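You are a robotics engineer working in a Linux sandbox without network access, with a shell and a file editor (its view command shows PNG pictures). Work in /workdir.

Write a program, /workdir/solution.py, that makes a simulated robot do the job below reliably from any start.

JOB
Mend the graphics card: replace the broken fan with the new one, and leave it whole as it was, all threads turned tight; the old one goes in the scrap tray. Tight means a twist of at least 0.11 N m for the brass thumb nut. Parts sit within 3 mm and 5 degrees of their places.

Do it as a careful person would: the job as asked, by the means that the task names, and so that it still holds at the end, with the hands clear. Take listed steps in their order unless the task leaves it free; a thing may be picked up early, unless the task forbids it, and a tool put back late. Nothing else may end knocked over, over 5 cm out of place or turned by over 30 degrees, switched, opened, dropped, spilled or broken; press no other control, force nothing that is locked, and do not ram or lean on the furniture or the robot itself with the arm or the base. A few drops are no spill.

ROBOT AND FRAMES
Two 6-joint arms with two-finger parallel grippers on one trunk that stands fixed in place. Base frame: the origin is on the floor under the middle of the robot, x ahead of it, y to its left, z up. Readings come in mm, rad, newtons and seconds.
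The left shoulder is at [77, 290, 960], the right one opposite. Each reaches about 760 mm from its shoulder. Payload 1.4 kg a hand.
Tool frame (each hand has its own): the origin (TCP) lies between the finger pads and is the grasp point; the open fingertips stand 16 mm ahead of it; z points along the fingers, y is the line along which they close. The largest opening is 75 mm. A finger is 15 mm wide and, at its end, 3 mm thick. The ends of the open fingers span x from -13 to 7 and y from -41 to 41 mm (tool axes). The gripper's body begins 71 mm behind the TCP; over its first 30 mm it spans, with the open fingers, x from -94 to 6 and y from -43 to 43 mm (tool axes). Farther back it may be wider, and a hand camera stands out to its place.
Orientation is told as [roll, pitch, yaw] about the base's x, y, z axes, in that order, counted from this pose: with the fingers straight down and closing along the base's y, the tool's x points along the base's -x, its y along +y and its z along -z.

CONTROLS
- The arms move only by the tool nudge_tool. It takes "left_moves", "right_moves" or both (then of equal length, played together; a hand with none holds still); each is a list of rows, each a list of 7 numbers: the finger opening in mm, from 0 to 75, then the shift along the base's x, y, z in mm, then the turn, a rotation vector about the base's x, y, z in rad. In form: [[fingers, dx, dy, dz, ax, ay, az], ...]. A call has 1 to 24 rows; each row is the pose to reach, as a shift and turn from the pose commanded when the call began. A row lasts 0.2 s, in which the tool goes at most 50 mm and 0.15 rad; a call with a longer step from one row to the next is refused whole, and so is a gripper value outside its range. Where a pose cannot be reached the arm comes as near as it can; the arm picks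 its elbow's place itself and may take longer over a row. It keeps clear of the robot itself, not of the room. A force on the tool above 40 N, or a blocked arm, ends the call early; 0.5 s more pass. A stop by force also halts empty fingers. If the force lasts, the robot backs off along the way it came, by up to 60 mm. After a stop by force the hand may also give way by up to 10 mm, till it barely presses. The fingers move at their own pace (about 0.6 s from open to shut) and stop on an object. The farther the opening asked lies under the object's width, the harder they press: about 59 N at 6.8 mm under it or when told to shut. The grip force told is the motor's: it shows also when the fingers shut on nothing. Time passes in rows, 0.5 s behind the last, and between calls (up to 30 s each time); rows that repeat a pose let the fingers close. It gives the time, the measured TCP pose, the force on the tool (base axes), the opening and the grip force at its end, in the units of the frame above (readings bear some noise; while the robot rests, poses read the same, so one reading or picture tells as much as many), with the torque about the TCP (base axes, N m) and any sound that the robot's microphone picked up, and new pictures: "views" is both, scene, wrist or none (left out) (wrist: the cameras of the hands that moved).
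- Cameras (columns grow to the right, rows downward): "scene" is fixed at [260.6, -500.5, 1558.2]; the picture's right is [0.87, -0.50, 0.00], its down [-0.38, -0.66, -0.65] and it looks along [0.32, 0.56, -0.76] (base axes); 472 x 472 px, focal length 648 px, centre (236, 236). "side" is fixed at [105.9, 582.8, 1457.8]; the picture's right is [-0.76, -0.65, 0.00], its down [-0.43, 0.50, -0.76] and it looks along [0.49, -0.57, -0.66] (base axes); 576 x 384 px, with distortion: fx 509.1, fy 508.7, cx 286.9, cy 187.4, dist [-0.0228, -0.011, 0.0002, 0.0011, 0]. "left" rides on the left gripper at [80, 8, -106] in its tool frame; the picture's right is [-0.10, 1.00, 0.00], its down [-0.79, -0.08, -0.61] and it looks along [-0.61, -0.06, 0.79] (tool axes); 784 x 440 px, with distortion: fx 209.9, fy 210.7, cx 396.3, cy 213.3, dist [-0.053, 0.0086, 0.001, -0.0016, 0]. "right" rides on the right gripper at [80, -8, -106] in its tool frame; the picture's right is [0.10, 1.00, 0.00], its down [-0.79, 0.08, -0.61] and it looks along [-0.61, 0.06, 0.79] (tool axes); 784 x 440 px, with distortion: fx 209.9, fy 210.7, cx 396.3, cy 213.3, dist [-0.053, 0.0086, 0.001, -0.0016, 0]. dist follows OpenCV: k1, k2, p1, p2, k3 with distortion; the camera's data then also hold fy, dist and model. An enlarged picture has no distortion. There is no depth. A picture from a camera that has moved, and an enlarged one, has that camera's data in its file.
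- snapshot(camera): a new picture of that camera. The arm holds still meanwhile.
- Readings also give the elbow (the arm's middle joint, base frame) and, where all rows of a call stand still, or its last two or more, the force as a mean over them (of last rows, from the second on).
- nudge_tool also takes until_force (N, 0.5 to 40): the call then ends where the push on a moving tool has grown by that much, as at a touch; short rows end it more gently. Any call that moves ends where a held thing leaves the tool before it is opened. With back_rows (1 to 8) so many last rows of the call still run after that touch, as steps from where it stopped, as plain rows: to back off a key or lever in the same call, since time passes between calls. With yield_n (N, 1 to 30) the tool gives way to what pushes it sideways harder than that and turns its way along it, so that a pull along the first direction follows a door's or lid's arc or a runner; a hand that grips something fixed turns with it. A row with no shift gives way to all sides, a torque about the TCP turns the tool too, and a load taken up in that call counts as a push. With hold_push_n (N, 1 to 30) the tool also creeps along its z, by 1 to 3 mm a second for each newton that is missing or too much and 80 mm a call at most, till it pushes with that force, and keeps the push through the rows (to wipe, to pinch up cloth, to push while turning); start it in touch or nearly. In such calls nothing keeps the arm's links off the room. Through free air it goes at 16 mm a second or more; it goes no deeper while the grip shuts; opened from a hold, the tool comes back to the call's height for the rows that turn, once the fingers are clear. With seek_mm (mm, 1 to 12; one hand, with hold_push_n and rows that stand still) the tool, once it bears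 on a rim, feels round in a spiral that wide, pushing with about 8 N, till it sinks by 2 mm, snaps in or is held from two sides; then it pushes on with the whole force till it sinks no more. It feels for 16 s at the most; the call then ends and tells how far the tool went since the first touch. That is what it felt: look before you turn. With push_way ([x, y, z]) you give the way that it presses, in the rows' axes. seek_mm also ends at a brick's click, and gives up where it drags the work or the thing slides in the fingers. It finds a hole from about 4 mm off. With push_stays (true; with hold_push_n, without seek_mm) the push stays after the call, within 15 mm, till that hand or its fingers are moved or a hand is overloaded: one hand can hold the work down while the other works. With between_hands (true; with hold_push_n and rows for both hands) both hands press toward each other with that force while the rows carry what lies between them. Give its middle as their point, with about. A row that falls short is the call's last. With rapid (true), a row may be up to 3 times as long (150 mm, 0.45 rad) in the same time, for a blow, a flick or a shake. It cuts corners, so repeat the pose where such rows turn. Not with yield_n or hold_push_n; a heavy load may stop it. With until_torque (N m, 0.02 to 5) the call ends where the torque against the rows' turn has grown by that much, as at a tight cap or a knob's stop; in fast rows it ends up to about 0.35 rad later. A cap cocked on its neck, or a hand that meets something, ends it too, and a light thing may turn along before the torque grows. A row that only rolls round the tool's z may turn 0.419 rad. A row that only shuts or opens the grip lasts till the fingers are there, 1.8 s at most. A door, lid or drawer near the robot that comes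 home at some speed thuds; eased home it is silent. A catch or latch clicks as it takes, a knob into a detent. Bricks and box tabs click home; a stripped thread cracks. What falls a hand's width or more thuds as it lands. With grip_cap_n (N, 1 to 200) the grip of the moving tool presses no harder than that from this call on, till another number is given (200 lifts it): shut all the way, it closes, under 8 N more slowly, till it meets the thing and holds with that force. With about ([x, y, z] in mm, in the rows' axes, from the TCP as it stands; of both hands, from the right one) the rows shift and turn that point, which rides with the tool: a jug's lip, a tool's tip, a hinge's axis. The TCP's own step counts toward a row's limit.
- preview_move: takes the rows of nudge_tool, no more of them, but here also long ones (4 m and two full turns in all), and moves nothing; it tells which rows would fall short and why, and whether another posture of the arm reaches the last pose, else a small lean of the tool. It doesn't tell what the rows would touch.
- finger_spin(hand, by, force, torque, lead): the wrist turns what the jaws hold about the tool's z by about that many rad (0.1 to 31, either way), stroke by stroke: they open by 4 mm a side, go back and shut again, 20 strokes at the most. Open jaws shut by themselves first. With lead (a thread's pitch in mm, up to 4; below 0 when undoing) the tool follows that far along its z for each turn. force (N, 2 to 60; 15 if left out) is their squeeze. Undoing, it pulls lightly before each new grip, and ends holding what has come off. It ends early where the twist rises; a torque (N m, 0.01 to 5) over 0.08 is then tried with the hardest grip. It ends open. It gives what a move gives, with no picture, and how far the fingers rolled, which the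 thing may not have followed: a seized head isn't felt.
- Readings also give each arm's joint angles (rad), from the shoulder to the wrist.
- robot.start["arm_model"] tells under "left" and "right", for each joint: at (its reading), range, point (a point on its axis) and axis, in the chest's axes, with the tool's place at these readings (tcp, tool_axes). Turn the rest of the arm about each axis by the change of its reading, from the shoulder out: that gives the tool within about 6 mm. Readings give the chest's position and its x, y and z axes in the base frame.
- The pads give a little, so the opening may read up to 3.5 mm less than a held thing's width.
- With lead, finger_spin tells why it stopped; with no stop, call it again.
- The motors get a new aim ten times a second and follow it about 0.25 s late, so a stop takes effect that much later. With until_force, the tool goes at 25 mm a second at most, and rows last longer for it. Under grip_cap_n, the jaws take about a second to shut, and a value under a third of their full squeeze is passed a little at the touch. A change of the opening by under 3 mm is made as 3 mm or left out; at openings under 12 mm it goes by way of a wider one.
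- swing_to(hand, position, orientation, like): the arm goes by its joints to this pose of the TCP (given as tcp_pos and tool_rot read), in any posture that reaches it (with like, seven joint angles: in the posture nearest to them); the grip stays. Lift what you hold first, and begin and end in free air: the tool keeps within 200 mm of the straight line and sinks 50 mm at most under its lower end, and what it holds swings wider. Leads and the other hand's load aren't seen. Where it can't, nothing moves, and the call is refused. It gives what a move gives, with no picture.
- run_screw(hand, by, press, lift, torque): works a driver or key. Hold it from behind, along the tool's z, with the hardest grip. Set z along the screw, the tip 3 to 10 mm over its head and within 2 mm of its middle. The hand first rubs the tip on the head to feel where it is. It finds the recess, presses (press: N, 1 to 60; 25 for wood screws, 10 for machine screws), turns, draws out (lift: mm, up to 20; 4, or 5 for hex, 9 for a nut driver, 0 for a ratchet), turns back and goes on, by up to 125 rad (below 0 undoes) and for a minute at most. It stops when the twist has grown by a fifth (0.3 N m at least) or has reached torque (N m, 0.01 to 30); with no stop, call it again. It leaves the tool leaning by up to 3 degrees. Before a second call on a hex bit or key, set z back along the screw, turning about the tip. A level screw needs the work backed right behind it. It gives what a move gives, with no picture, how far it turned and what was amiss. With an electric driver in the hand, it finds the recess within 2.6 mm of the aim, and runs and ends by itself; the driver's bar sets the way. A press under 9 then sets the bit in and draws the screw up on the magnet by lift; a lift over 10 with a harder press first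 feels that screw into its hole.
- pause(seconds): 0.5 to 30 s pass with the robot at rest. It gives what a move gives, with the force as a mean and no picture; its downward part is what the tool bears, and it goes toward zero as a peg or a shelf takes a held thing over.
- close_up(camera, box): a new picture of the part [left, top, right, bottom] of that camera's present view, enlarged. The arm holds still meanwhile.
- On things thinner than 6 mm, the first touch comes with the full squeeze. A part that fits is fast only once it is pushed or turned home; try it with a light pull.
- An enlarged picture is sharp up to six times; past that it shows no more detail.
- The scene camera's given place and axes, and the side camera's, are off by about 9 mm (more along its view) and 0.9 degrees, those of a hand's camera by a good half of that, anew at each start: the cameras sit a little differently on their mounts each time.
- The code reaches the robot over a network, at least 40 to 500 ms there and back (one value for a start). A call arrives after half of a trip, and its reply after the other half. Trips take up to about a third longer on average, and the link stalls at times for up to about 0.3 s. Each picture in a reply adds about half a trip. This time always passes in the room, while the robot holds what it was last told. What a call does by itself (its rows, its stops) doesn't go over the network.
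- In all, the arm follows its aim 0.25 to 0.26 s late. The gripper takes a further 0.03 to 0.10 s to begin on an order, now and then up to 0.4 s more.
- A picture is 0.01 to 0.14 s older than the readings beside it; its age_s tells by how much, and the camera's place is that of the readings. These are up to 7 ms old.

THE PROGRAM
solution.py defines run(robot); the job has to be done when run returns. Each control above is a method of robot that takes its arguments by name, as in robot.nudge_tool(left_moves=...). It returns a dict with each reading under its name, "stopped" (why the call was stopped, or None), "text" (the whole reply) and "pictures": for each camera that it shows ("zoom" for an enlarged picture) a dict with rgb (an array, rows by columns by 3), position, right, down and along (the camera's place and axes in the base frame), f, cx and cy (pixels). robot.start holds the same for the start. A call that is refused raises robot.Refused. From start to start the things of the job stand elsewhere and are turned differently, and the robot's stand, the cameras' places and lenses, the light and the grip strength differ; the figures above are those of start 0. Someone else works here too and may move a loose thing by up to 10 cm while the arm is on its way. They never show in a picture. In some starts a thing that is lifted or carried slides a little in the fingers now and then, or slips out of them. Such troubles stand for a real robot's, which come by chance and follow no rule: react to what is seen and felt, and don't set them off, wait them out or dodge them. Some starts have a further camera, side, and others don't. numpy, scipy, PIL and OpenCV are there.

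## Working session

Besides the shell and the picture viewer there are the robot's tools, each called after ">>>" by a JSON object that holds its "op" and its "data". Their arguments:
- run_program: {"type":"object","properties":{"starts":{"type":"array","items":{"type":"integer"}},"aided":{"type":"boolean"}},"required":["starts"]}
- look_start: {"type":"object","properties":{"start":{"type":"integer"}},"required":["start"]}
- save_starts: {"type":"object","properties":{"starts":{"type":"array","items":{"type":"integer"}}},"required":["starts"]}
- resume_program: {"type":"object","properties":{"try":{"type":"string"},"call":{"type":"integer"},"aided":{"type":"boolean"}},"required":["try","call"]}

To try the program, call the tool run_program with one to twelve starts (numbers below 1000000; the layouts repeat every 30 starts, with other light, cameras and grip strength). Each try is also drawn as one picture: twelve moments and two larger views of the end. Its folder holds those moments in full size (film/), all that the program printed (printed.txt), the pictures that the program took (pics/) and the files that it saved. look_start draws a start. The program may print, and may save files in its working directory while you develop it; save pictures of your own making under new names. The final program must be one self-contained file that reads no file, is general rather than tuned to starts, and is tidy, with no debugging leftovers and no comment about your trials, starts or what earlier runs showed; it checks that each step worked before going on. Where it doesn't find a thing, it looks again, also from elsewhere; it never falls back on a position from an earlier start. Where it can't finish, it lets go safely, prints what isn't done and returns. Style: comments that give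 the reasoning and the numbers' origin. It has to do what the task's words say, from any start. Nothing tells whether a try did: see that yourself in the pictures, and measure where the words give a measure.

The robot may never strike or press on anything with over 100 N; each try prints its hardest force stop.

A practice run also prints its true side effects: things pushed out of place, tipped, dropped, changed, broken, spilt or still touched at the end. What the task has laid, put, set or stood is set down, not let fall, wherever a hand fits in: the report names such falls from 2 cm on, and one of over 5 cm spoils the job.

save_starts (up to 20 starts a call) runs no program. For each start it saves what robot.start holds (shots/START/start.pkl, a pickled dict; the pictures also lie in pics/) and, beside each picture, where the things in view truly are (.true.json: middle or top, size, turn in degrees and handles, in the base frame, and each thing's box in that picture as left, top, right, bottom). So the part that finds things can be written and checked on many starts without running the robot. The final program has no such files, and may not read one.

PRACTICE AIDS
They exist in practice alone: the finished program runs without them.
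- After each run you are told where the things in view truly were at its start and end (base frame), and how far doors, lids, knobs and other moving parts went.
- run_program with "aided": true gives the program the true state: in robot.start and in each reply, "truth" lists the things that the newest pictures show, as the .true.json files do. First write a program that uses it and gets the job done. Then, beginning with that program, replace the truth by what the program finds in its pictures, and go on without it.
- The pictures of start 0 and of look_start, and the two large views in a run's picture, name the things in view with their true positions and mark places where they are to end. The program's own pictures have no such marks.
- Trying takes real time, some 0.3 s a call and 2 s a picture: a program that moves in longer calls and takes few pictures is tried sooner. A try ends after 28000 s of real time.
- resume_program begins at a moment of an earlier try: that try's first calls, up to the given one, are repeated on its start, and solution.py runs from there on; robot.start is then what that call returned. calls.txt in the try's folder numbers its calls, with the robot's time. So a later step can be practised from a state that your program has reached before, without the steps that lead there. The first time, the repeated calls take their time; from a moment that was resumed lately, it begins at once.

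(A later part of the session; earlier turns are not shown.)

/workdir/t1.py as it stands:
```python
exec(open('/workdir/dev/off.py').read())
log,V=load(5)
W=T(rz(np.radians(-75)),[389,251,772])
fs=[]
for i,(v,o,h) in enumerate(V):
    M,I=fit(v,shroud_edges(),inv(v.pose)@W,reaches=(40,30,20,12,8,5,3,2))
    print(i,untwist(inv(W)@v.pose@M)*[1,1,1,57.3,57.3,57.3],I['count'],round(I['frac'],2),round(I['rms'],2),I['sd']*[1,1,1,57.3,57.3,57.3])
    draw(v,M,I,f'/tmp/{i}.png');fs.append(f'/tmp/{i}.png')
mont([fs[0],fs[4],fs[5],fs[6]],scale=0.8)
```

```bash
cd /workdir && cat src/30_table.py src/40_hands.py
```

```text
# ---------------------------------------------------------------- the table

class Ground:
    """The table seen from above: where the mat is, and how far the view over it is open."""
    CELL, CORNER = 2.5, np.array([100, -560])
    GRID = np.dstack([*(np.mgrid[:320, :500] * CELL + CORNER[:, None, None]), np.zeros((320, 500))])

    # Beyond the mat anything may stand, and the leaflet does. It rises 265 mm as it leans back
    # about 100, and the same steep slope is kept from the things on the mat.
    SLOPE = 2.5

    def __init__(self):
        self.mat, self.open = np.zeros((2, 320, 500), np.uint8)
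        self.room = self.beyond = np.zeros((320, 500), np.float32)

    def cells(self, points):
        cells = np.round((np.asarray(points)[..., :2] - self.CORNER) / self.CELL).astype(int)
        return tuple(np.clip(cells, 0, np.array(self.mat.shape) - 1).T)

    def colours(self, view, z):
        """Which cells of the plane at height z a view shows, and their red, green and blue as
        logarithms relative to the mat's, which takes out the lamps' and the camera's cast."""
        points = apply(inv(view.pose), self.GRID + [0, 0, z])
        shown = view.shows(points)
        colours = np.log(view.sample(view.project(points), view.image) + 8)
        middle = shown & (abs(self.GRID[..., :2] - [430, 50]) < [130, 250]).all(-1)  # mostly mat
        if middle.sum() < 1000:
            middle = shown
        samples = colours[middle] if middle.any() else np.zeros((1, 3))
        blueness = samples[:, 2] - samples[:, 0]
        samples = samples[blueness >= np.median(blueness) - 0.1]  # drops the floor and the table
        mat = np.median(samples - samples[:, 1:2], 0) + np.median(samples[:, 1])
        return shown, np.moveaxis(colours - mat, -1, 0)

    def seeds(self, view, thing):
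        """The places where a view shows most of this thing's colour, best first."""
        z = thing.lying(0, 0, 0)[2, 3] + thing.mark[2]
        shown, colours = self.colours(view, z)
        size = int(thing.patch / self.CELL) | 1
        amount = cv2.GaussianBlur((shown & thing.tint(*colours)).astype(np.float32), (0, 0), size / 3)
        peaks = (amount > 0.06) & (amount >= cv2.dilate(amount, np.ones((size, size))))
        if thing.pose is not None:  # what has been seen before is moved or rolls only so far
            peaks &= thing.distance(self.GRID) < 200
        return (self.GRID[peaks] + [0, 0, z])[np.argsort(-amount[peaks])]

    def add(self, view, things):
        """Take in the mat that a view shows: the largest patch of its colour, in light or shade,
        together with what is known to lie on it."""
        shown, (red, green, blue) = self.colours(view, TABLE)
        blueness = cv2.GaussianBlur(blue - red, (0, 0), 1.5)
        plain = shown & (blueness > -0.04) & (blueness < 0.15) & (green > -1)  # table and paper: under -0.06
        plain = cv2.morphologyEx(plain.astype(np.uint8), cv2.MORPH_OPEN, np.ones((7, 7)))
        for thing in things:
            plain |= thing.distance(self.GRID) < 20
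        outlines = cv2.findContours(plain, cv2.RETR_EXTERNAL, cv2.CHAIN_APPROX_NONE)[0]
        if not outlines:
            return
        outline = max(outlines, key=cv2.contourArea)
        cv2.fillPoly(self.mat, [cv2.convexHull(outline)], 1)
        eye = tuple(int(v) for v in self.cells(view.pose[:3, 3])[::-1])
        for point in outline[:, 0]:  # nothing tall stands between the eye and the mat that it sees
            cv2.line(self.open, eye, tuple(int(v) for v in point), 1, 2)
        self.open[self.GRID[..., 0] < 300] = 1  # where the arms themselves stand
        self.room = cv2.distanceTransform(self.mat & self.open, cv2.DIST_L2, 5) * self.CELL
        self.beyond = cv2.distanceTransform(1 - self.open, cv2.DIST_L2, 5) * self.CELL

    def headroom(self, points, things, margin):
        """How far the lowest of these points is above what stands within margin of it."""
        beyond = self.beyond[self.cells(points)]
        tops = np.where(beyond > 0, TABLE + self.SLOPE * (beyond + margin), 0)
        for thing in things:
            top = thing.pose[2, 3] + thing.high[2]
            tops = np.maximum(tops, top - self.SLOPE * np.maximum(thing.distance(points) - margin, 0))
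        return (points[:, 2] - tops).min()

    def free(self, thing, pose, others, margin):
        """Whether the thing would lie on the mat here, that far from its edge and the others."""
        points = apply(pose, thing.underside())
        return (self.room[self.cells(points)].min() > margin
                and all(other.distance(points).min() > margin for other in others))

    def places(self, near):
        """Places on the mat, 15 mm apart, the nearest first."""
        places = self.GRID[::6, ::6, :2][self.room[::6, ::6] > 30]
        return places[np.argsort(np.linalg.norm(places - near[:2], axis=1))]


# ---------------------------------------------------------------- seeing and handling

# Slack for Arm.settle: sideways, height, tilt and heading.
ROUGH, FINE = (2, 3, 2 * DEG, 3 * DEG), (0.7, 1.2, 1 * DEG, 1.5 * DEG)
LEANS = np.array([0, 12, 22, 32, 40]) * DEG  # beyond 40 degrees the camera would touch the table
HOVER = 60       # a thing is first looked at from so far above the grip
CLEARANCE = 12   # kept while travelling: four times what the tool strays from its path
ELBOW_ROOM = 25  # kept round what is put down, for the fingers that take it again


def along_ray(eye, pose, point, z):
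    """The pose, slid along the line of sight to one of its points till that is at height z."""
    ray = apply(pose, point) - eye
    return at(*(ray * ((z - eye[2]) / ray[2] - 1))) @ pose


class Bench:
    """The two arms, what they know of the table, and how they move things about on it."""

    def __init__(self, robot):
        link = Link(robot)
        self.left, self.right = self.arms = [Arm(link, side) for side in ("left", "right")]
        self.room_cameras = [Camera(link, name) for name in ("scene", "side") if name in robot.start["pictures"]]
        self.card, self.tray, self.ground = Card(), Tray("scrap tray"), Ground()
        self.things = [self.card, self.tray, *self.card.parts]
        self.parked = []

    def lying(self, but=None):
        """What lies about by itself."""
        return [thing for thing in self.things
                if thing.pose is not None and thing.in_hand is None and not thing.fitted and thing is not but]

    # ---- seeing

    def view_of(self, camera, thing, points):
        """A close-up, without what is held in front of the thing or lies on it."""
        view = camera.close_up(points)
        covers = [(arm.held, arm.pose @ arm.held.in_hand) for arm in self.arms if arm.held not in (None, thing)]
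        if thing in (self.card, self.tray) and thing.pose is not None:
            covers += [(other, other.pose) for other in self.lying(thing) if thing.distance(other.pose[:3, 3]) == 0]
        for other, pose in covers:
            view = view.without(other.covers(view, inv(view.pose) @ pose))
        return view

    def is_good_fan(self, thing, place):
        """The card's good fan looks just like the new one, and must never be taken for it."""
        card = self.card
        return (thing is card.new_fan and card.pose is not None
                and np.linalg.norm(place[:2] - apply(card.pose, card.mark)[:2]) < 32)

    def match(self, view, thing, poses, span):
        """The thing's fit near any of these poses, or None."""
        spread = (span, span, span, thing.leeway, thing.leeway, 0.1)
        guesses = [inv(view.pose) @ pose for pose in poses]
        fit = search(view, thing.edges, guesses, spread, span, 1.5 if span < 10 else 3, 3 if span < 10 else 6)
        if thing.recognised(fit) and not self.is_good_fan(thing, (view.pose @ fit.pose)[:3, 3]):
            return fit

    def guesses(self, view, thing, pose):
        """This pose turned every way about the thing's mark, and at other heights on the same
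        line of sight: the arm may be off, or the thing may have fallen on another."""
        count = max(1, round(thing.period / (10 * DEG)))
        turns = thing.period * (np.arange(count) - count // 2) / count
        mark, z = at(*thing.mark), apply(pose, thing.mark)[2]
        return [along_ray(view.pose[:3, 3], pose @ mark @ at(yaw=turn) @ inv(mark), thing.mark, z + lift)
                for turn in turns for lift in (0, 16, 32, -16)]

    def note(self, arm, thing, fit):
        """Take in a sighting by a hand's camera."""
        if not isinstance(thing, (Nut, Tray)):  # these show their tilt too poorly to learn from
            arm.learn(thing, fit)
        pose = arm.camera.pose @ fit.pose
        if isinstance(thing, Nut) and abs(pose[2, 3] - TABLE - thing.height) < 6:
            # So small a thing shows its distance less well than the table's height is known.
            pose = along_ray(arm.camera.pose[:3, 3], pose, thing.middle, TABLE + thing.height / 2)
        thing.put(pose)

    def scan(self, camera, view, thing):
        """Look for a thing wherever a wide view shows its colour."""
        span, size = 10 + thing.patch / 4, np.linalg.norm(np.subtract(thing.body(), thing.mark), axis=1).max()
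        seeds = [seed for seed in self.ground.seeds(view, thing) if not self.is_good_fan(thing, seed)]
        if isinstance(thing, Nut):
            others = [nut for nut in self.card.nuts if nut is not thing and not nut.missing]
            seeds = [seed for seed in seeds if all(nut.distance(seed) > 8 for nut in others)]
        for seed in seeds[:5]:
            reach = size + span
            close = self.view_of(camera, thing, seed + corners((-reach, -reach, 0), (reach, reach, 0)))
            pose = at(*seed, 0 if thing.pose is None else yaw_of(thing.pose)) @ inv(at(*thing.mark))
            fit = self.match(close, thing, self.guesses(close, thing, pose), span)
            if fit:
                if isinstance(camera, HandCamera) and not isinstance(thing, (Nut, Tray)):
                    camera.arm.learn(thing, fit)
                pose = along_ray(camera.pose[:3, 3], camera.pose @ fit.pose, (0, 0, 0), TABLE + thing.height)
                thing.put(level(pose))
                return True
        return False

    def locate(self, arm, thing, stray=np.inf):
        """Look at a thing from near. If it is not about where it was, plans made for it are void."""
        thing = self.card if thing.fitted else thing
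        before = thing.pose
        view = self.view_of(arm.camera, thing, apply(before, thing.body(10)))
        fit = self.match(view, thing, [before @ at(yaw=turn) for turn in (0, -0.06, 0.06)], 7.5)
        if not fit:
            view = self.view_of(arm.camera, thing, apply(before, thing.body(33)))
            fit = self.match(view, thing, self.guesses(view, thing, before), 33)
        if not fit:
            thing.missing = True
            self.scan(arm.camera, arm.camera.snapshot(), thing)
            raise Trouble(f"the {thing.name} is not where it was")
        self.note(arm, thing, fit)
        if np.linalg.norm(apply(thing.pose, thing.body()) - apply(before, thing.body()), axis=1).max() > stray:
            raise Trouble(f"the {thing.name} has moved")

    def viewpoints(self, arm):
        """High and near the robot, clear of anything on the table: first one that looks out over
        the mat, then the parking place, which looks down on its near side, then two more."""
        s = 1 if arm is self.left else -1
        return [at(x, s * y, z, -s * yaw) @ frame(rot([0, -lean, 0])) @ DOWN for x, y, z, yaw, lean in
                ((350, 300, 1000, 0.55, 0.7), (270, 360, 950, 0.3, 0), (350, 130, 1000, 0.1, 0.55),
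                 (360, 150, 950, 0.6, 0.1))]

    def look_round(self, arm, viewpoint, wanted):
        self.travel(arm, viewpoint, 75)
        view = arm.camera.snapshot()
        for thing in wanted:
            if thing.missing or (thing is self.card and not arm.taught):
                self.scan(arm.camera, view, thing)
                view.pose = arm.camera.pose
        if arm.taught:  # before that, the view's direction is some degrees off
            self.ground.add(view, [thing for thing in self.lying() if not thing.missing])

    def find(self, wanted):
        """Look for those of these things that are missing, from everywhere there is to look."""
        for arm in self.arms:
            for viewpoint in self.viewpoints(arm):
                if any(thing.missing for thing in wanted):
                    self.look_round(arm, viewpoint, wanted)
        for thing in wanted:
            for camera in self.room_cameras:
                if thing.missing:
                    self.park_both()
                    self.scan(camera, camera.snapshot(), thing)
            if thing.missing:
                raise Trouble(f"the {thing.name} is nowhere to be seen")

    def look_in_hand(self, arm, view=None):
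        """Measure how the held thing sits in the fingers, and tell whether it was recognised."""
        thing, pose = arm.held, arm.pose @ arm.held.in_hand
        view = view or arm.camera.close_up(apply(pose, thing.body(10)))
        # The pads leave it free to slide along them and to swivel about the line between them.
        swivels = [arm.pose @ frame(rot([0, angle, 0]), (0, 0, 10)) @ at(z=-10) @ thing.in_hand
                   for angle in (0, -0.15, 0.15, -0.3, 0.3)]
        fit = self.match(view, thing, [pose], 4.5) or self.match(view, thing, swivels, 15)
        if fit:
            seen = arm.camera.seat @ fit.pose
            if isinstance(thing, Nut):  # its depth between the fingers is known better than it is seen
                seen = along_ray(arm.camera.seat[:3, 3], seen, thing.middle, apply(thing.in_hand, thing.middle)[2])
            thing.in_hand = seen
        return bool(fit)

    # ---- planning

    def strain(self, arm, pose, thing):
        """How awkward a tool pose is for taking or leaving a thing; infinite out of reach. The
        unit is one degree of lean, and a millimetre of lacking room counts as four."""
        stretches = [arm.chain.stretch(at(z=z) @ pose) for z in (0, HOVER)]
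        roll, lean = abs(arm.chain.roll(pose)), tilt_of(pose @ DOWN)
        if max(stretches) > 0.975 or min(stretches) < 0.45 or roll + 0.6 * lean > 1.8:
            return np.inf
        fingers, body = (apply(pose, points) for points in hand_points(thing.opening))
        tip, others = apply(pose, (0, 0, FINGER_TIP)), self.lying(thing)
        beside = [other for other in others if other.distance(tip) > 0]
        room = min(self.ground.headroom(body, others, 8), self.ground.headroom(fingers, beside, 4))
        cost = lean / DEG + 4 * roll ** 2 + 300 * max(0, max(stretches) - 0.93) + 4 * max(0, 5 - room)
        if isinstance(thing, Fan) and self.card.distance(tip) == 0:  # only the long sides have room
            cost += 1000 * (1 - abs(pose[:3, 1] @ self.card.pose[:3, 1]))
        return cost

    def plan(self, thing, start, goals, arms, leans=LEANS):
        """The easiest way to take a thing from start to one of goals: (strain, arm, grip, goal)."""
        best = (np.inf, None, None, None)
        for arm, way, lean in itertools.product(arms, range(thing.ways), leans):
            grip = thing.grip(2 * np.pi * way / thing.ways, lean)
            taking = self.strain(arm, start @ grip, thing)
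            for goal in goals if taking < best[0] else ():
                total = taking + self.strain(arm, goal @ grip, thing)
                if total < best[0]:
                    best = (total, arm, grip, goal)
        return best

    def spots(self, thing, near, yaws):
        """Poses at which the thing can lie on the mat, the nearest first."""
        others = self.lying(thing)
        for place in self.ground.places(near):
            for yaw in yaws:
                pose = thing.lying(*place, yaw)
                if self.ground.free(thing, pose, others, ELBOW_ROOM):
                    yield pose

    # ---- moving

    def travel(self, arm, goal, opening=None):
        """Up, over and down, and no higher than need be, so that what slips falls a short way."""
        for other in self.arms:
            if other is not arm and other not in self.parked:
                self.park(other)
        self.parked = [other for other in self.arms if other is not arm]
        points = np.concatenate(hand_points(arm.gap if opening is None else opening))
        if arm.held:
            points = np.r_[points, apply(arm.held.in_hand, arm.held.underside())]
        path, rises = [arm.pose], []
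        for pose in arm.line(goal, 25)[:-1]:
            bearing, excess = arm.chain.bearing(pose[:3, 3]), max(0, arm.chain.stretch(pose) - 0.975)
            path.append(at(*(-excess * arm.chain.length * np.array([np.cos(bearing), np.sin(bearing)]))) @ pose)
        path.append(goal)
        for pose in path:
            low = apply(pose, points)
            # A loose part that has been moved unseen stands up to 20 mm high.
            room = min(self.ground.headroom(low, self.lying(), CLEARANCE), low[:, 2].min() - TABLE - 20)
            rises.append(max(0, (1 if arm.held else 3) * CLEARANCE - room))
        over = [at(z=max(rises[max(0, k - 1):k + 2])) @ pose for k, pose in enumerate(path)]
        climb = arm.line(over[0], 15) + over[:1] * 2 if rises[0] > 3 else []  # the arm cuts corners
        arm.follow(climb + over[1:] + arm.line(goal, 15, over[-1]), opening)

    def park(self, arm):
        was_parked, self.parked = self.parked, self.arms
        try:
            self.travel(arm, self.viewpoints(arm)[1], None if arm.held else 75)
        finally:
            self.parked = was_parked
        self.parked = [*was_parked, arm]

    def park_both(self):
        for arm in self.arms:
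            if arm not in self.parked:
                self.park(arm)

    def hold(self, arm, thing):
        """Check that the shut fingers are on the thing, and from now on count it as held."""
        if not self.grips(arm, thing):
            raise Trouble(f"the fingers shut to {arm.gap} mm, which is not the {thing.name}")
        arm.held, thing.in_hand, thing.fitted = thing, inv(arm.pose) @ thing.pose, False

    @staticmethod
    def grips(arm, thing):
        return -3.5 < arm.gap - thing.width < 2.5  # the pads give up to 3.5 mm

    def pick(self, arm, thing, grip):
        self.travel(arm, at(z=HOVER) @ thing.pose @ grip, thing.opening)
        self.locate(arm, thing)
        high, low = (at(z=z) @ thing.pose @ grip for z in (HOVER - 15, thing.depth + 9))
        arm.follow(arm.line(high, 15) + arm.line(low, 10, high))
        self.locate(arm, thing, stray=12)
        arm.settle(at(z=thing.depth + 9) @ thing.pose @ grip, ROUGH)
        arm.move(thing.pose @ grip, 4)
        self.locate(arm, thing, stray=6)
        arm.settle(thing.pose @ grip, FINE)
        arm.fingers(0)
        self.hold(arm, thing)
        arm.move(at(z=24) @ arm.pose, 3)  # slowly, and far enough to clear any pins

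    def let_go(self, arm):
        thing = arm.held
        thing.put(arm.pose @ thing.in_hand)
        arm.held = thing.in_hand = None
        arm.fingers(min(thing.opening, thing.width + 14))

    def set_down(self, arm, goal):
        """Lower the held thing till it stands at goal, and only then let go of it."""
        thing = arm.held
        self.travel(arm, at(z=30) @ goal @ inv(thing.in_hand))
        self.look_in_hand(arm)
        # The joints are soft: 5 mm too far presses with about 4 N.
        near, pressed = (at(z=z) @ goal @ inv(thing.in_hand) for z in (8, -5))
        arm.follow(arm.line(near, 8) + arm.line(pressed, 2.5, near))
        if apply(arm.pose @ thing.in_hand, thing.underside())[:, 2].min() > goal[2, 3] - thing.height + 6:
            self.ground.room[self.ground.cells(apply(goal, thing.underside()))] = 0
            raise Trouble(f"something is in the way of the {thing.name}")
        self.let_go(arm)
        thing.put(level(thing.pose, goal[2, 3]))
        arm.move(at(z=HOVER - 10) @ arm.pose)

    def put_aside(self, arm):
        """Set the held thing down on the best of the free spots nearby."""
        thing, here = arm.held, arm.pose @ arm.held.in_hand
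        yaws = yaw_of(here) + np.array([0, -30, 30, -60, 60, -90, 90]) * DEG
        rated = ((self.strain(arm, spot @ inv(thing.in_hand), thing)
                  + 0.2 * np.linalg.norm(spot[:2, 3] - here[:2, 3]), spot)
                 for spot in self.spots(thing, here[:3, 3], yaws))
        choice = list(itertools.islice((pair for pair in rated if pair[0] < np.inf), 150))
        if not choice:
            raise Trouble(f"there is no room for the {thing.name}")
        self.set_down(arm, min(choice, key=lambda pair: pair[0])[1])

    def fetch(self, thing, goals, arms, leans=LEANS):
        """Take a thing so that one of these arms can bring it to one of goals; gives the arm and
        the goal. If no one grip does, it is first moved to where both arms reach with ease."""
        strain, arm, grip, goal = self.plan(thing, thing.pose, goals, arms, leans)
        if strain > 150:  # out of reach, or the hand would not fit in
            yaws = np.arange(0, thing.period or 1, 30 * DEG)
            relays = []
            for spot in itertools.islice(self.spots(thing, np.array([340, 0]), yaws), 0, 200, 7):
                turned = [spot @ at(yaw=2 * np.pi * way / thing.ways) for way in range(thing.ways)]
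                first = self.plan(thing, thing.pose, turned if thing.period < 4 else [spot], self.arms)
                if first[0] < np.inf:
                    relays.append((first[0] + self.plan(thing, first[3], goals, arms, leans)[0], *first[1:]))
            relay = min(relays, key=lambda way: way[0], default=(np.inf,))
            if relay[0] < strain:
                self.pick(relay[1], thing, relay[2])
                self.set_down(relay[1], relay[3])
                strain, arm, grip, goal = self.plan(thing, thing.pose, goals, arms, leans)
        if strain == np.inf:
            raise Trouble(f"the {thing.name} is out of reach")
        self.pick(arm, thing, grip)
        return arm, goal

    def recover(self):
        """After a trouble: empty the hands, lift them clear, and find what has gone astray."""
        for arm in self.arms:
            thing = arm.held
            if thing and not self.grips(arm, thing):
                fell = arm.pose @ thing.in_hand
                self.let_go(arm)
                thing.put(thing.lying(fell[0, 3], fell[1, 3], yaw_of(fell)))
                thing.missing = True
            if arm not in self.parked:
                opening = None if arm.held else min(75, arm.gap + 16)
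                arm.move(at(z=30) @ arm.pose, 5, opening)
                for thing in self.things:
                    if thing.missing and thing.pose is not None:
                        self.scan(arm.camera, arm.camera.snapshot(), thing)
            if arm.held:
                self.put_aside(arm)
        self.find([thing for thing in self.things if thing.missing])
```

```bash
cd /workdir && cat src/50_job.py; cat b.sh; cat dev/hooks.py; cat dev/t1.py; cat dev/o2.py
```

```text
# ---------------------------------------------------------------- the job

STROKE = 4.0  # the wrist's roll allows 4.2 rad about a vertical axis


class Repair(Bench):
    """The steps of the repair. Each can be begun again after a trouble."""

    def __init__(self, robot):
        super().__init__(robot)
        self.home = None  # where the card lay, if it had to be moved
        self.counter_drag = np.zeros(2)

    def survey(self):
        wanted = [self.card, self.card.new_fan, self.tray]
        self.park_both()
        for arm in self.arms:
            if not arm.camera.calibrate():
                self.travel(arm, self.viewpoints(arm)[3])
                if not arm.camera.calibrate():
                    raise Trouble(f"the {arm.side} camera does not show the fingers")
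        for thing in wanted:
            thing.missing = thing.pose is None
        for arm in self.arms[::-1]:
            for viewpoint in self.viewpoints(arm)[:2]:
                self.look_round(arm, viewpoint, wanted)
        self.find(wanted)

    # ---- the card's place

    def workable(self, pose):
        """Whether the left hand can turn all round both studs of a card that lies here. The nuts
        need the hand upright, and that reaches only about 470 mm from the arm's foot."""
        arm, others = self.left, self.lying(self.card)
        hand = np.concatenate(hand_points(Nut.opening))
        for nut in self.card.nuts:
            poses = [self.over_nut(nut, roll, pose) for roll in np.linspace(-STROKE / 2, STROKE / 2, 7)]
            if not 0.5 < arm.chain.stretch(poses[3]) < 0.96:
                return False
            if self.ground.headroom(np.concatenate([apply(p, hand) for p in poses]), others, CLEARANCE) < 5:
                return False
        return True

    def bring_card_near(self):
        card, arm = self.card, self.left
        if not self.workable(card.pose):
            yaws = yaw_of(card.pose) + np.array([0, -20, 20, -45, 45]) * DEG
            spots = self.spots(card, card.pose[:3, 3], yaws)
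            # 15 mm more than it takes allows for where the card comes to lie.
            goals = [spot for spot in spots if self.workable(spot) and self.workable(at(15) @ spot)][:12]
            arm, goal = self.fetch(card, goals, self.arms)
            self.home = level(card.pose, goal[2, 3]) if self.home is None else self.home
            self.set_down(arm, goal)
        # Views of the card from widely different postures calibrate the arm for the fine work.
        for x, z, roll in ((0, 100, 0), (-50, 60, -1.5), (50, 60, 1.5)):
            place = card.pose @ at(x, 0, z)
            self.travel(self.left, at(*place[:3, 3], self.left.chain.bearing(place[:3, 3]) + roll) @ DOWN)
            self.locate(self.left, card)

    def put_card_back(self):
        if self.home is not None:
            self.set_down(*self.fetch(self.card, [self.home], self.arms))

    # ---- parts on the card

    def look_on_card(self, part, pose=None):
        """See the card and a part over it in one picture, so that the arm's errors drop out.
        Gives the part's pose."""
        arm, card = self.left, self.card
        if pose is None:
            pose = arm.pose @ part.in_hand if arm.held else card.pose @ part.seat
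        view = arm.camera.close_up(np.r_[apply(card.pose, card.body(5)), apply(pose, part.body(5))])
        if arm.held:
            seen = arm.pose @ part.in_hand if self.look_in_hand(arm, view) else None
        else:
            fit = self.match(view, part, [pose], 7.5)
            seen = view.pose @ fit.pose if fit else None
        if seen is not None:
            view = view.without(part.covers(view, inv(view.pose) @ seen))
            fit = self.match(view, card, [card.pose @ at(yaw=turn) for turn in (0, -0.05, 0.05)], 7.5)
            if fit:
                card.put(view.pose @ fit.pose)
                return seen
        self.locate(arm, card, stray=4)
        raise Trouble(f"the {part.name} is not seen clearly on the card")

    def seats(self, part):
        """The poses in which a part fits the card. The shroud goes on the way it came off."""
        ways = 1 if part is self.card.shroud else part.ways
        return [part.seat @ at(yaw=2 * np.pi * way / ways) for way in range(ways)]

    def lower_onto_pins(self, part, depth):
        """Fetch a part and lower it over its pins, till it stands depth above its seat."""
        arm, card = self.left, self.card
        _, goal = self.fetch(part, [card.pose @ seat for seat in self.seats(part)], [arm], LEANS[:1])
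        seat, taken = inv(card.pose) @ goal, part.in_hand
        # The pins' chamfers catch about 1.3 mm; the heading may use 0.5 mm of that at the ends.
        slack = np.array([0.6, 1.5, 1.5 * DEG, 0.5 / part.high[0] if part.period else 0.1])

        def above(z, shift=0):
            return at(*(shift * arm.pose[:2, 0])) @ card.pose @ seat @ at(z=z) @ inv(part.in_hand)

        self.travel(arm, above(part.clear + 16))
        self.look_on_card(part)
        arm.move(above(part.clear + 6))
        for shift in (0, 0, 0.8, -0.8, 0):  # the camera is least sure along its line of sight
            for _ in range(8):
                self.look_on_card(part)
                slid = untwist(inv(taken) @ part.in_hand)
                if np.linalg.norm(slid[3:5]) > 6 * DEG or (not part.period and np.linalg.norm(slid[:3]) > 2):
                    raise Trouble(f"the {part.name} has slid in the fingers")
                if not arm.settle(above(part.clear + 2.5, shift), slack, apply(part.in_hand, (0, 0, -part.height)), 2):
                    break
            # Straight down from where it is, so that the joints that swing sideways stay stuck.
            arm.move(at(z=above(depth - 4)[2, 3] - arm.pose[2, 3]) @ arm.pose, 1.2)
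            if (inv(card.pose @ seat) @ arm.pose @ part.in_hand)[2, 3] < depth + 2:
                return
            arm.move(at(z=4) @ arm.pose, 2)
        raise Trouble(f"the {part.name} does not go onto its pins")

    def fit(self, part):
        arm, card = self.left, self.card
        self.lower_onto_pins(part, 0)
        self.let_go(arm)
        arm.move(at(z=28) @ arm.pose, 5)
        part.fitted = True
        try:
            seen = self.look_on_card(part)
            off = min((untwist(inv(card.pose @ seat) @ seen) for seat in self.seats(part)), key=lambda d: abs(d[5]))
            if np.linalg.norm(off[:3]) > 2 or np.linalg.norm(off[3:]) > 3 * DEG:
                part.put(seen)
                raise Trouble(f"the {part.name} does not sit right")
        except Trouble:
            part.fitted = False
            raise

    def take_off(self, part):
        arm = self.left
        if part.fitted and isinstance(part, Nut):
            self.unscrew(part)
        elif part.fitted or self.card.distance(apply(part.pose, part.underside())).min() < 5:
            self.fetch(part, [part.pose], [arm], LEANS[:1])
        if arm.held:
            self.put_aside(arm)

    def scrap_old_fan(self):
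        fan, tray = self.card.old_fan, self.tray

        def middle(yaw):
            return at(*apply(tray.pose, (0, 0, tray.floor + fan.height)), yaw)

        arm, goal = self.fetch(fan, [middle(yaw) for yaw in np.arange(12) * 30 * DEG], self.arms)
        self.travel(arm, at(z=40) @ goal @ inv(fan.in_hand))
        self.locate(arm, tray)
        self.set_down(arm, middle(yaw_of(goal)))
        self.locate(arm, fan)
        if tray.distance(apply(fan.pose, fan.body(3))).max() > 0:
            raise Trouble("the broken fan is not inside the tray")

    # ---- the nuts

    def over_nut(self, nut, roll, card_pose=None):
        """The tool's pose on a nut on its stud, turned so far from the arm's bearing."""
        top = (self.card.pose if card_pose is None else card_pose) @ nut.seat @ at(z=nut.rise)
        return top @ nut.grip(self.left.chain.bearing(top[:3, 3]) + roll - yaw_of(top), 0)

    def measure_rise(self, nut, lift=0):
        """Where the line of sight to the nut's middle passes its stud tells how high it stands."""
        seen = self.look_on_card(nut, self.card.pose @ nut.seat @ at(z=nut.rise + lift))
        to_seat = inv(self.card.pose @ nut.seat @ at(*nut.middle))
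        eye, middle = apply(to_seat, [self.left.camera.pose[:3, 3], apply(seen, nut.middle)])
        ray = middle - eye
        return eye[2] - ray[2] * (eye[:2] @ ray[:2]) / (ray[:2] @ ray[:2])

    def begin_stroke(self, nut, roll):
        """Bring the open fingers round the nut at this roll, and see how high the nut stands."""
        arm, goal = self.left, self.over_nut(nut, roll)
        if np.linalg.norm(gap_between(goal, arm.pose)[:3]) < 12:
            # The fingertips are only 6 mm over the shroud, so they swing back 5 mm higher.
            rolls = np.linspace(arm.chain.roll(arm.pose), roll, 13)
            back = [at(z=5) @ self.over_nut(nut, r) for r in rolls]
            arm.follow(back + [at(z=2) @ goal, goal], nut.opening, rapid=True)
            rise = self.measure_rise(nut)
            # A stroke ends some mm off its start and drags the card; the next one aims against that.
            dragged = (self.over_nut(nut, roll) - goal)[:2, 3]
            self.counter_drag = np.clip(self.counter_drag - 0.7 * dragged, -4, 4)
            nut.rise = (nut.rise + rise) / 2
        else:
            self.travel(arm, at(z=30) @ goal, nut.opening)
            self.locate(arm, self.card)
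            arm.settle(at(z=30) @ self.over_nut(nut, roll), ROUGH)
            arm.move(self.over_nut(nut, roll), 5)
            nut.rise = self.measure_rise(nut)
        arm.settle(self.over_nut(nut, roll), (1.2, 1.5, 1.5 * DEG, 3 * DEG))

    def turn_nut(self, nut, angle, pace, press=0.0, **options):
        """Shut the fingers and turn about the stud, following the thread; pace is rad a row."""
        arm, stud = self.left, self.card.pose @ nut.seat
        climb, grasp = angle * nut.pitch / (2 * np.pi), inv(stud) @ arm.pose
        shares = np.linspace(0, 1, int(abs(angle) / pace) + 2)[1:]
        poses = [at(*(s * self.counter_drag)) @ stud @ at(z=s * climb - press, yaw=s * angle) @ grasp for s in shares]
        stopped = arm.follow(poses, 0, rapid=pace > 0.14, **options)
        if not self.grips(arm, nut):
            raise Trouble(f"the fingers are not on the {nut.name}")
        nut.rise = np.clip(nut.rise + climb, 0, nut.thread)
        return stopped

    def unscrew(self, nut):
        arm, self.counter_drag = self.left, np.zeros(2)
        for _ in range(16):  # the thread takes ten strokes of 0.5 mm
            self.begin_stroke(nut, -STROKE / 2)
            last = nut.rise > nut.thread - 0.4
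            self.turn_nut(nut, STROKE, 0.23)
            if last:
                # Lift it less than off the stud's tip, and see whether the card comes along.
                held = arm.pose
                arm.move(at(z=3.5) @ held, 1.5)
                rise = self.measure_rise(nut, arm.pose[2, 3] - held[2, 3])
                if rise > nut.thread + 1.2:
                    nut.put(self.card.pose @ nut.seat @ at(z=rise))
                    self.hold(arm, nut)
                    arm.move(at(z=12) @ arm.pose, 3)
                    return
                arm.move(held, 2)
        raise Trouble(f"the {nut.name} does not come off")

    def screw_on(self, nut):
        arm, self.counter_drag = self.left, np.zeros(2)
        if not nut.fitted:
            self.lower_onto_pins(nut, nut.thread)
            self.let_go(arm)
            nut.fitted, nut.rise = True, nut.thread
        for _ in range(18):
            self.begin_stroke(nut, STROKE / 2)
            if nut.rise > 0.9:
                self.turn_nut(nut, -STROKE, 0.23, press=1.5)
            elif self.turn_nut(nut, -STROKE, 0.07, until_torque=0.12):
                self.tighten(nut)
                arm.move(at(z=30) @ arm.pose, 5, nut.opening)
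                return
        raise Trouble(f"the {nut.name} does not come tight")

    def tighten(self, nut):
        pass

    # ---- all of it

    def steps(self):
        card = self.card
        return [("find the card, the new fan and the tray", self.survey),
                ("bring the card within reach", self.bring_card_near),
                *((f"take off the {part.name}", functools.partial(self.take_off, part))
                  for part in (*card.nuts, card.shroud)),
                ("put the broken fan in the scrap tray", self.scrap_old_fan),
                *((f"fit the {part.name}", functools.partial(self.fit, part))
                  for part in (card.new_fan, card.shroud)),
                *((f"screw on the {nut.name}", functools.partial(self.screw_on, nut)) for nut in card.nuts),
                ("put the card back", self.put_card_back),
                ("take the hands clear", self.park_both)]

    def attempt(self, name, step):
        for tries in range(6):
            try:
                if tries:
                    self.recover()
                step()
                return True
            except Trouble as why:
                print(f"Trying to {name}: {why}.")
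        return False

    def give_up(self):
        """Put down what is held and take the hands clear, as far as that can be done."""
        for thing in self.things:
            thing.missing = False
        self.attempt("let go", lambda: (self.recover(), self.park_both()))


def run(robot):
    repair = Repair(robot)
    steps = repair.steps()
    for done, (name, step) in enumerate(steps):
        if not repair.attempt(name, step):
            repair.give_up()
            print("Not done:", "; ".join(name for name, _ in steps[done:]))
            return
    print("The fan is replaced, both nuts are tight, and the broken fan is in the scrap tray.")
#!/bin/bash
# b.sh [dev file] [run folder prefix, call]  : development build
cd /workdir; cat src/*.py dev/hooks.py > solution.py
[ -n "$1" ] && [ "$1" != - ] && cat dev/$1.py >> solution.py
if [ -n "$2" ]; then python3 - "$2" "$3" >> solution.py <<'P'
import pickle,sys,glob,base64
ck=pickle.load(open(glob.glob(f'/workdir/runs/{sys.argv[1]}*')[0]+'/ck.pkl','rb')); n=int(sys.argv[2]); name,b=ck[n]
print(f'RESUME[0]=({n},{name!r},{base64.b64encode(b)!r})')
P
fi
python3 -c "import ast;ast.parse(open('solution.py').read())"; wc solution.py

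# ---- development hooks
import pickle, time, zlib, base64, io, traceback
LOG=[]; TRUTH={}; CK={}; BASE=[0]; VERB=1
np.set_printoptions(suppress=True,linewidth=200,precision=2)
def show(six): return (np.array(six)*[1,1,1,57.3,57.3,57.3]).round(1)
def now(): return LOG and next((l[2]['time_s'] for l in LOG[::-1] if 'time_s' in l[2]),0)
def P(*a): print(f'[{BASE[0]+len(LOG)} {now()}]',*a,file=TRACE,flush=True)
TRACE=open('trace.txt','w')
_call=Link.call
def _logged(self,name,**kw):
    t0=time.time(); o=_call(self,name,**kw); kw['real']=(t0,time.time())
    slim=dict(o); slim['pictures']={n:{k:v for k,v in p.items() if k!='rgb'} for n,p in (o.get('pictures') or {}).items()}
    LOG.append((name,kw,slim))
    for t in o.get('truth') or []:
        if 'centre' in t: TRUTH.setdefault(t['name'],{})[BASE[0]+len(LOG)]=TRUTH.get(t['name'],{}).get(BASE[0]+len(LOG),[])+[t]
    ex=[l for l in o['text'].split('\n') if name!='close_up' and name!='snapshot' and not l.startswith(('left_','right_','chest','time','left joints allow','right joints allow'))]
    if o.get('stopped') or ex: P('   reply',o.get('stopped'),ex)
    return o
Link.call=_logged
def truth(thing):
    n={'card':'fan shroud' if JOB[0].card.shroud.fitted else 'graphics card','shroud':'fan shroud'}.get(thing.name,'brass thumb nut' if isinstance(thing,Nut) else thing.name)
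    d=TRUTH.get(n); 
    if not d: return ''
    k=max(d); return f'truth@{k} '+' '.join(str([*[int(x) for x in t['centre']],int(t['yaw']),t['tilt']]) for t in d[k])
def pshow(p): return np.r_[p[:3,3],yaw_of(p)/DEG,tilt_of(p)/DEG].round(1)
_view=HandCamera.view
def _view2(self,reply):
    v=_view(self,reply); LOG[-1][1].update(pose=v.pose,X=self.seat,gap=self.arm.gap,tool=self.arm.pose,fits=[]); v.log=LOG[-1][1]; return v
HandCamera.view=_view2
_search=search
def search(view,model,guesses,spread,span,step,keep=3):
    t=time.time(); f=_search(view,model,guesses,spread,span,step,keep); th=model.__self__
    ok=th.recognised(f); mid=guesses[len(guesses)//2] if len(guesses)>5 else guesses[0]
    P(f'     fit {th.name[-12:]} span {span} n {f.count}/{f.shown.sum()} {f.share:.2f}','' if ok else 'FAIL',show(untwist(inv(mid)@f.pose)),f'{time.time()-t:.1f}s')
    if hasattr(view,'log'): view.log['fits'].append(dict(name=th.name,pose=f.pose,guess=mid,edges=f.edges.points,agreed=f.agreed,shown=f.shown,ok=ok,fitted=[p.fitted for p in JOB[0].card.parts]))
    return f
def wrap_(cls,name,before=None,after=None):
    f=getattr(cls,name)
    def g(self,*a,**k):
        if before: before(self,*a,**k)
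        r=f(self,*a,**k)
        if after: after(self,r,*a,**k)
        return r
    setattr(cls,name,g)
def state(a): return f"F {a.reading('contact_force')} T {a.reading('wrist_torque')} gap {a.gap} lead {np.degrees(a.lead).round(1)}"
wrap_(HandCamera,'calibrate',after=lambda s,r:P('  hand-eye',s.name,r,show(untwist(inv(s.seat_as_told)@s.seat))))
wrap_(Bench,'scan',after=lambda s,r,c,v,t:P('  scan',c.name,t.name,r,pshow(t.pose) if r else '',truth(t)))
wrap_(Bench,'note',after=lambda s,r,a,t,f:P('   saw',t.name,pshow(t.pose),'learnt' if a.landmark is t else '',truth(t)))
wrap_(Bench,'pick',before=lambda s,a,t,g:P('  pick',a.side,t.name,'lean',round(tilt_of(g@DOWN)/DEG),'roll',round(a.chain.roll(t.pose@g),2),'stretch',round(a.chain.stretch(t.pose@g),3),'strain',round(s.strain(a,t.pose@g,t))),after=lambda s,r,a,t,g:P('  picked',pshow(a.pose@t.in_hand),state(a)))
wrap_(Bench,'set_down',before=lambda s,a,g:P('  set_down',a.side,a.held.name,pshow(g)))
wrap_(Bench,'let_go',before=lambda s,a:P('  let_go',pshow(a.pose@a.held.in_hand),state(a)))
wrap_(Bench,'travel',after=lambda s,r,a,g,o=None:P('   travelled',a.side,g[:3,3].round(),'miss',show(gap_between(g,a.pose))))
wrap_(Arm,'settle',after=lambda s,r,g,sl,p=(0,0,0),*a,**k:P('   settle',r,show(gap_between(g@at(*p),s.pose@at(*p)))))
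wrap_(Repair,'measure_rise',after=lambda s,r,n,*a:P('   rise',round(r,2),'pred',round(n.rise,2),'stud',(s.card.pose@n.seat)[:2,3].round(1),'yaw',pshow(s.card.pose)[3:],'cd',s.counter_drag.round(1),truth(n)))
wrap_(Repair,'turn_nut',after=lambda s,r,*a,**k:P('   turned',r,a[1:],'roll',round(s.left.chain.roll(s.left.pose),2),state(s.left)))
wrap_(Repair,'look_on_card',after=lambda s,r,p,q=None:q is None and P('   on card',p.name[-12:],show(untwist(inv(s.card.pose@p.seat)@r)),truth(p)))
JOB=[None]
class _P(pickle.Pickler):
    def persistent_id(self,o):
        if isinstance(o,type) and globals().get(o.__name__) is o: return ('class',o.__name__)
        if o is JOB[0].left.link.robot: return ('robot',0)
        if isinstance(o,np.ndarray) and o.shape[:2] in((440,784),(443,784),(472,472),(384,576)): return ('none',0)
def checkpoint(name):
    b=io.BytesIO(); _P(b).dump(JOB[0]); CK[BASE[0]+len(LOG)]=(name,zlib.compress(b.getvalue())); P('CHECKPOINT',name)
def restore(text,robot):
    class U(pickle.Unpickler):
        def persistent_load(self,p): return {'class':lambda:globals()[p[1]],'robot':lambda:robot,'none':lambda:None}[p[0]]()
    return U(io.BytesIO(zlib.decompress(base64.b64decode(text)))).load()
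def save(): pickle.dump(LOG,open('log.pkl','wb')); pickle.dump(CK,open('ck.pkl','wb'))
_attempt=Repair.attempt; SKIP=[None]; STOP=[None]; _print=print
class Enough(BaseException): pass
def _attempt2(self,name,step):
    if SKIP[0] and SKIP[0]!=name: return True
    SKIP[0]=None; checkpoint(name)
    if STOP[0] and STOP[0] in name: raise Enough()
    def traced():
        try: step()
        except Trouble as w: P('TROUBLE',w); raise
    return _attempt(self,name,traced)
Repair.attempt=_attempt2
_init=Repair.__init__; RESUME=[None]
def _init2(self,robot):
    if RESUME[0]:
        BASE[0],SKIP[0],text=RESUME[0]; self.__dict__.update(restore(text,robot).__dict__); self.left.link.readings=robot.start if 'left_tcp_pos' in robot.start else self.left.link.readings
    else: _init(self,robot)
    JOB[0]=self
Repair.__init__=_init2
_run=run
def run(robot):
    t=time.time()
    try: _run(robot)
    except Enough: pass
    except Exception: traceback.print_exc(file=TRACE); print(traceback.format_exc()[-900:])
    finally: save(); print('calls',len(LOG),'sim',now(),'real',round(time.time()-t))
def _tighten(self,nut):
    arm=self.left; P('  tighten',state(arm)); y0=yaw_of(self.card.pose)
    for k in range(8):
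        try: self.look_on_card(nut)
        except Trouble as w: P(w)
        P('   card turned',round((yaw_of(self.card.pose)-y0)/DEG,2),'q7',round(arm.q[5]/DEG,2),state(arm))
        if abs(yaw_of(self.card.pose)-y0)>6*DEG: break
        arm.send([(0,arm.q,arm.lead+np.array([0,0,0,0,0,-1.0*DEG]))]*3)
Repair.tighten=_tighten
import pickle,sys,glob,time,numpy as np
exec(''.join(open(f).read() for f in sorted(glob.glob('/workdir/src/*.py'))))
np.set_printoptions(suppress=True,linewidth=190,precision=2)
def load(run):
    import glob
    return pickle.load(open(glob.glob(f'/workdir/runs/{run}*')[0]+'/log.pkl','rb'))
def rp(o,side):
    r,p,y=o[side+'_tool_rot']; return frame(rot([0,0,y])@rot([0,p,0])@rot([r,0,0]),o[side+'_tcp_pos'])@DOWN
def exact(L,side='left'):
    st=L[0][2]; ch=Chain(st['arm_model'][side],st['chest position']); C=rp(st,side); out=[]
    rq=lambda o:ch.inverse(rp(o,side),np.array(o[side+'_joint angles'])[Chain.JOINTS])[0]
    q=rq(st); c=q
    for i,(n,k,o) in enumerate(L):
        if n!='nudge_tool' or side+'_moves' not in k: continue
        r=k[side+'_moves'][-1]; C=frame(rot(r[4:])@C[:3,:3],C[:3,3]+r[1:4]); q1=rq(o)
        if o['stopped']: C=rp(o,side)
        c1=ch.inverse(C,q1)[0]; out.append(dict(i=i,n=len(k[side+'_moves']),q0=q,q1=q1,c0=c,c1=c1,o=o,k=k)); q,c=q1,c1
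    return ch,out
from PIL import Image, ImageDraw
def view(L,i,hide=True):
    n,k,o=L[i]; v=View(list(o['pictures'].values())[0]); v.pose=k['pose']
    if hide: v=v.without(np.max([v.area(apply(inv(k['X']),o)) for o in finger_outlines(k['gap'])],0))
    v.k=k; v.truth=o.get('truth'); return v
def ortho(v,T,z,ur,vr,s=6,grid=10,gain=1.5):
    """T: thing->camera"""
    u,w=np.meshgrid(np.arange(ur[0],ur[1],1/s),np.arange(vr[1],vr[0],-1/s))
    P=apply(T,np.stack([u,w,0*u+z],-1)); im=cv2.remap(v.rgb,v.project(P).astype(np.float32),None,cv2.INTER_CUBIC)
    im=Image.fromarray((255*np.clip(im/255*gain,0,1)**.8).astype(np.uint8)); d=ImageDraw.Draw(im)
    for x in range(int(np.ceil(ur[0]/grid))*grid,ur[1],grid):
        d.text(((x-ur[0])*s-6,0),str(x),fill=(255,255,0))
        for y in range(int(np.ceil(vr[0]/grid))*grid,vr[1],grid):
            px,py=(x-ur[0])*s,(vr[1]-y)*s; d.line([px-2,py,px+2,py],fill=(255,0,255)); d.line([px,py-2,px,py+2],fill=(255,0,255))
    for y in range(int(np.ceil(vr[0]/grid))*grid,vr[1],grid): d.text((0,(vr[1]-y)*s-5),str(y),fill=(255,255,0))
    return im
def overlay(v,fits,gain=1.4,scale=1):
    im=Image.fromarray((255*np.clip(v.rgb/255*gain,0,1)**.8).astype(np.uint8))
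    if scale!=1: im=im.resize((int(im.width*scale),int(im.height*scale)),Image.LANCZOS)
    d=ImageDraw.Draw(im)
    for f in fits:
        sp=(v.project(apply(f.pose,f.edges.points))+.5)*scale-.5
        for p,a,s in zip(sp,f.agreed,f.shown):
            if s: d.ellipse([p[0]-1,p[1]-1,p[0]+1,p[1]+1],fill=(0,255,0) if a else (255,0,0))
    return im
def sheet(ims,cols,out='/workdir/m.png',scale=1):
    if scale!=1: ims=[i.resize((int(i.width*scale),int(i.height*scale)),Image.LANCZOS) for i in ims]
    w=max(i.width for i in ims);h=max(i.height for i in ims); S=Image.new('RGB',(w*cols,h*-(-len(ims)//cols)))
    for k,i in enumerate(ims): S.paste(i,((k%cols)*w,(k//cols)*h))
    S.save(out)
def show(six): return (np.array(six)*[1,1,1,57.3,57.3,57.3]).round(2)
from scipy.optimize import least_squares
def bundle(views,poses,model,p,free,reaches=(5,3,2,2),fixpose=False,spread=(20,20,20,.1,.1,.1)):
    """model(p,eye,k)->Edges ; point count must not depend on p"""
    p=dict(p)
    for reach in reaches:
        data=[]
        for k,(v,T) in enumerate(zip(views,poses)):
            eye=inv(T)[:3,3]; n,f,g,s=match_edges(v,model(p,eye,k).moved(T),reach); data.append((eye,n,f,g))
        def res(x):
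            q=dict(p); q.update({a:p[a]+x[i] for i,a in enumerate(free)}); r=[x[:len(free)]*.02]
            for k,(v,T,(eye,n,f,g)) in enumerate(zip(views,poses,data)):
                d=x[len(free)+6*k:][:6]; r.append(d/np.array(spread)*.3)
                r.append(np.sum((v.project(apply(T@twist(d),model(q,eye,k).points))-f)*n,1)[g])
            return np.concatenate(r)
        s=least_squares(res,np.zeros(len(free)+6*len(views)),loss='cauchy',f_scale=max(.4,reach/5),x_scale=np.r_[[1]*len(free),[1,1,1,.01,.01,.01]*len(views)],max_nfev=12)
        p.update({a:p[a]+s.x[i] for i,a in enumerate(free)}); poses=[T@twist(s.x[len(free)+6*k:][:6]) for k,T in enumerate(poses)]
    sd=np.sqrt(np.diag(np.linalg.inv(s.jac.T@s.jac)))*.4
    print('median res',np.median(abs(s.fun)).round(2),{a:f'{p[a]:.2f}~{sd[i]:.2f}' for i,a in enumerate(free)}); return p,poses
def seg(a,b,darker,colour,n):
    a,b=np.array(a,float),np.array(b,float); return Edges(a+np.outer((np.arange(n)+.5)/n,b-a),(b-a)/np.linalg.norm(b-a),darker,colour)
def rundir(run): return glob.glob(f'/workdir/runs/{run}*')[0]
_L={}
def V(run,n,base=0,hide=True):
    """view of call n (as numbered in trace.txt)"""
    L=_L.setdefault(run,None) or load(run); _L[run]=L
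    name,k,o=L[n-1-base]; key,p=next(iter(o['pictures'].items()))
    idx=sum(1 for l in L[:n-base] if l[2].get('pictures'))
    f=[sorted((x for x in glob.glob(f'{rundir(run)}/pics/*.png') if not x.split('/')[-1].startswith('000')),key=lambda x:int(x.split('/')[-1].split('_')[0]))[idx-1-sum(1 for l in L if l[2].get('pictures'))]]
    p=dict(p,rgb=np.array(Image.open(f[0]).convert('RGB'))); v=View(p)
    if 'pose' in k:
        v.pose=k['pose']
        if hide: v=v.without(np.max([v.area(apply(inv(k['X']),o)) for o in finger_outlines(k['gap'])],0))
    v.k=k; v.truth=o.get('truth'); return v
class F_:
    def __init__(s,d): s.pose=d['pose']; s.edges=Edges(d['edges'],0,0,0); s.agreed=d['agreed']; s.shown=d['shown']
def pic(run,n,base=0,h=600,gain=1.3):
    v=V(run,n,base); im=overlay(v,[F_(d) for d in v.k.get('fits',[])],gain,h/v.height); ImageDraw.Draw(im).text((4,4),f'{run} {n}',fill=(255,255,0)); return im
def moves(run,side='left'):
    L=load(run); n=int(run.split('start')[1]); st=pickle.load(open(f"/workdir/shots/{n%30}/start.pkl",'rb'))
    ch=Chain(st['arm_model'][side],st['chest position']); out=[]
    rq=lambda o:ch.inverse(rp(o,side),np.array(o[side+'_joint angles'])[Chain.JOINTS])[0]
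    o0=st if n<30 else None
    first=True
    for i,(n_,k,o) in enumerate(L):
        if n_!='nudge_tool' or side+'_moves' not in k: continue
        if o0 is None: return ch,None
        if first: C=rp(o0,side); q=c=rq(o0); first=False
        r=k[side+'_moves'][-1]; C=frame(rot(r[4:])@C[:3,:3],C[:3,3]+r[1:4]); q1=rq(o)
        if o['stopped']: C=rp(o,side)
        c1=ch.inverse(C,q1)[0]; out.append(dict(i=i+1,n=len(k[side+'_moves']),q0=q,q1=q1,c0=c,c1=c1,o=o,k=k)); q,c=q1,c1
    return ch,out
def story(run,a,b,base=0,near=None):
    L=load(run)
    for i in range(a-1-base,b-base):
        n,k,o=L[i]; T=[t for t in o.get('truth') or [] if 'centre' in t]
        f=lambda t:f"{[int(x) for x in t['centre']]} {int(t['yaw'])}/{t['tilt']}"
        nuts=[t for t in T if 'nut' in t['name']]; card=[t for t in T if t['name']=='graphics card']
        if n=='nudge_tool' and 'left_moves' in k:
            p=np.array(o['left_tcp_pos']); nuts.sort(key=lambda t:np.linalg.norm(t['centre']-p))
            print(i+1+base,f"{len(k['left_moves']):2d}r",o['time_s'],p,'q7',o['left_joint angles'][6],'gap',o['left_finger_gap'],'F',o['left_contact_force'],'Tz',o['left_wrist_torque'][2],'| nut',f(nuts[0]) if nuts else '','card',f(card[0]) if card else '',o['stopped'] or '',[x for x in o if 'sound' in x or 'hear' in x])
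```

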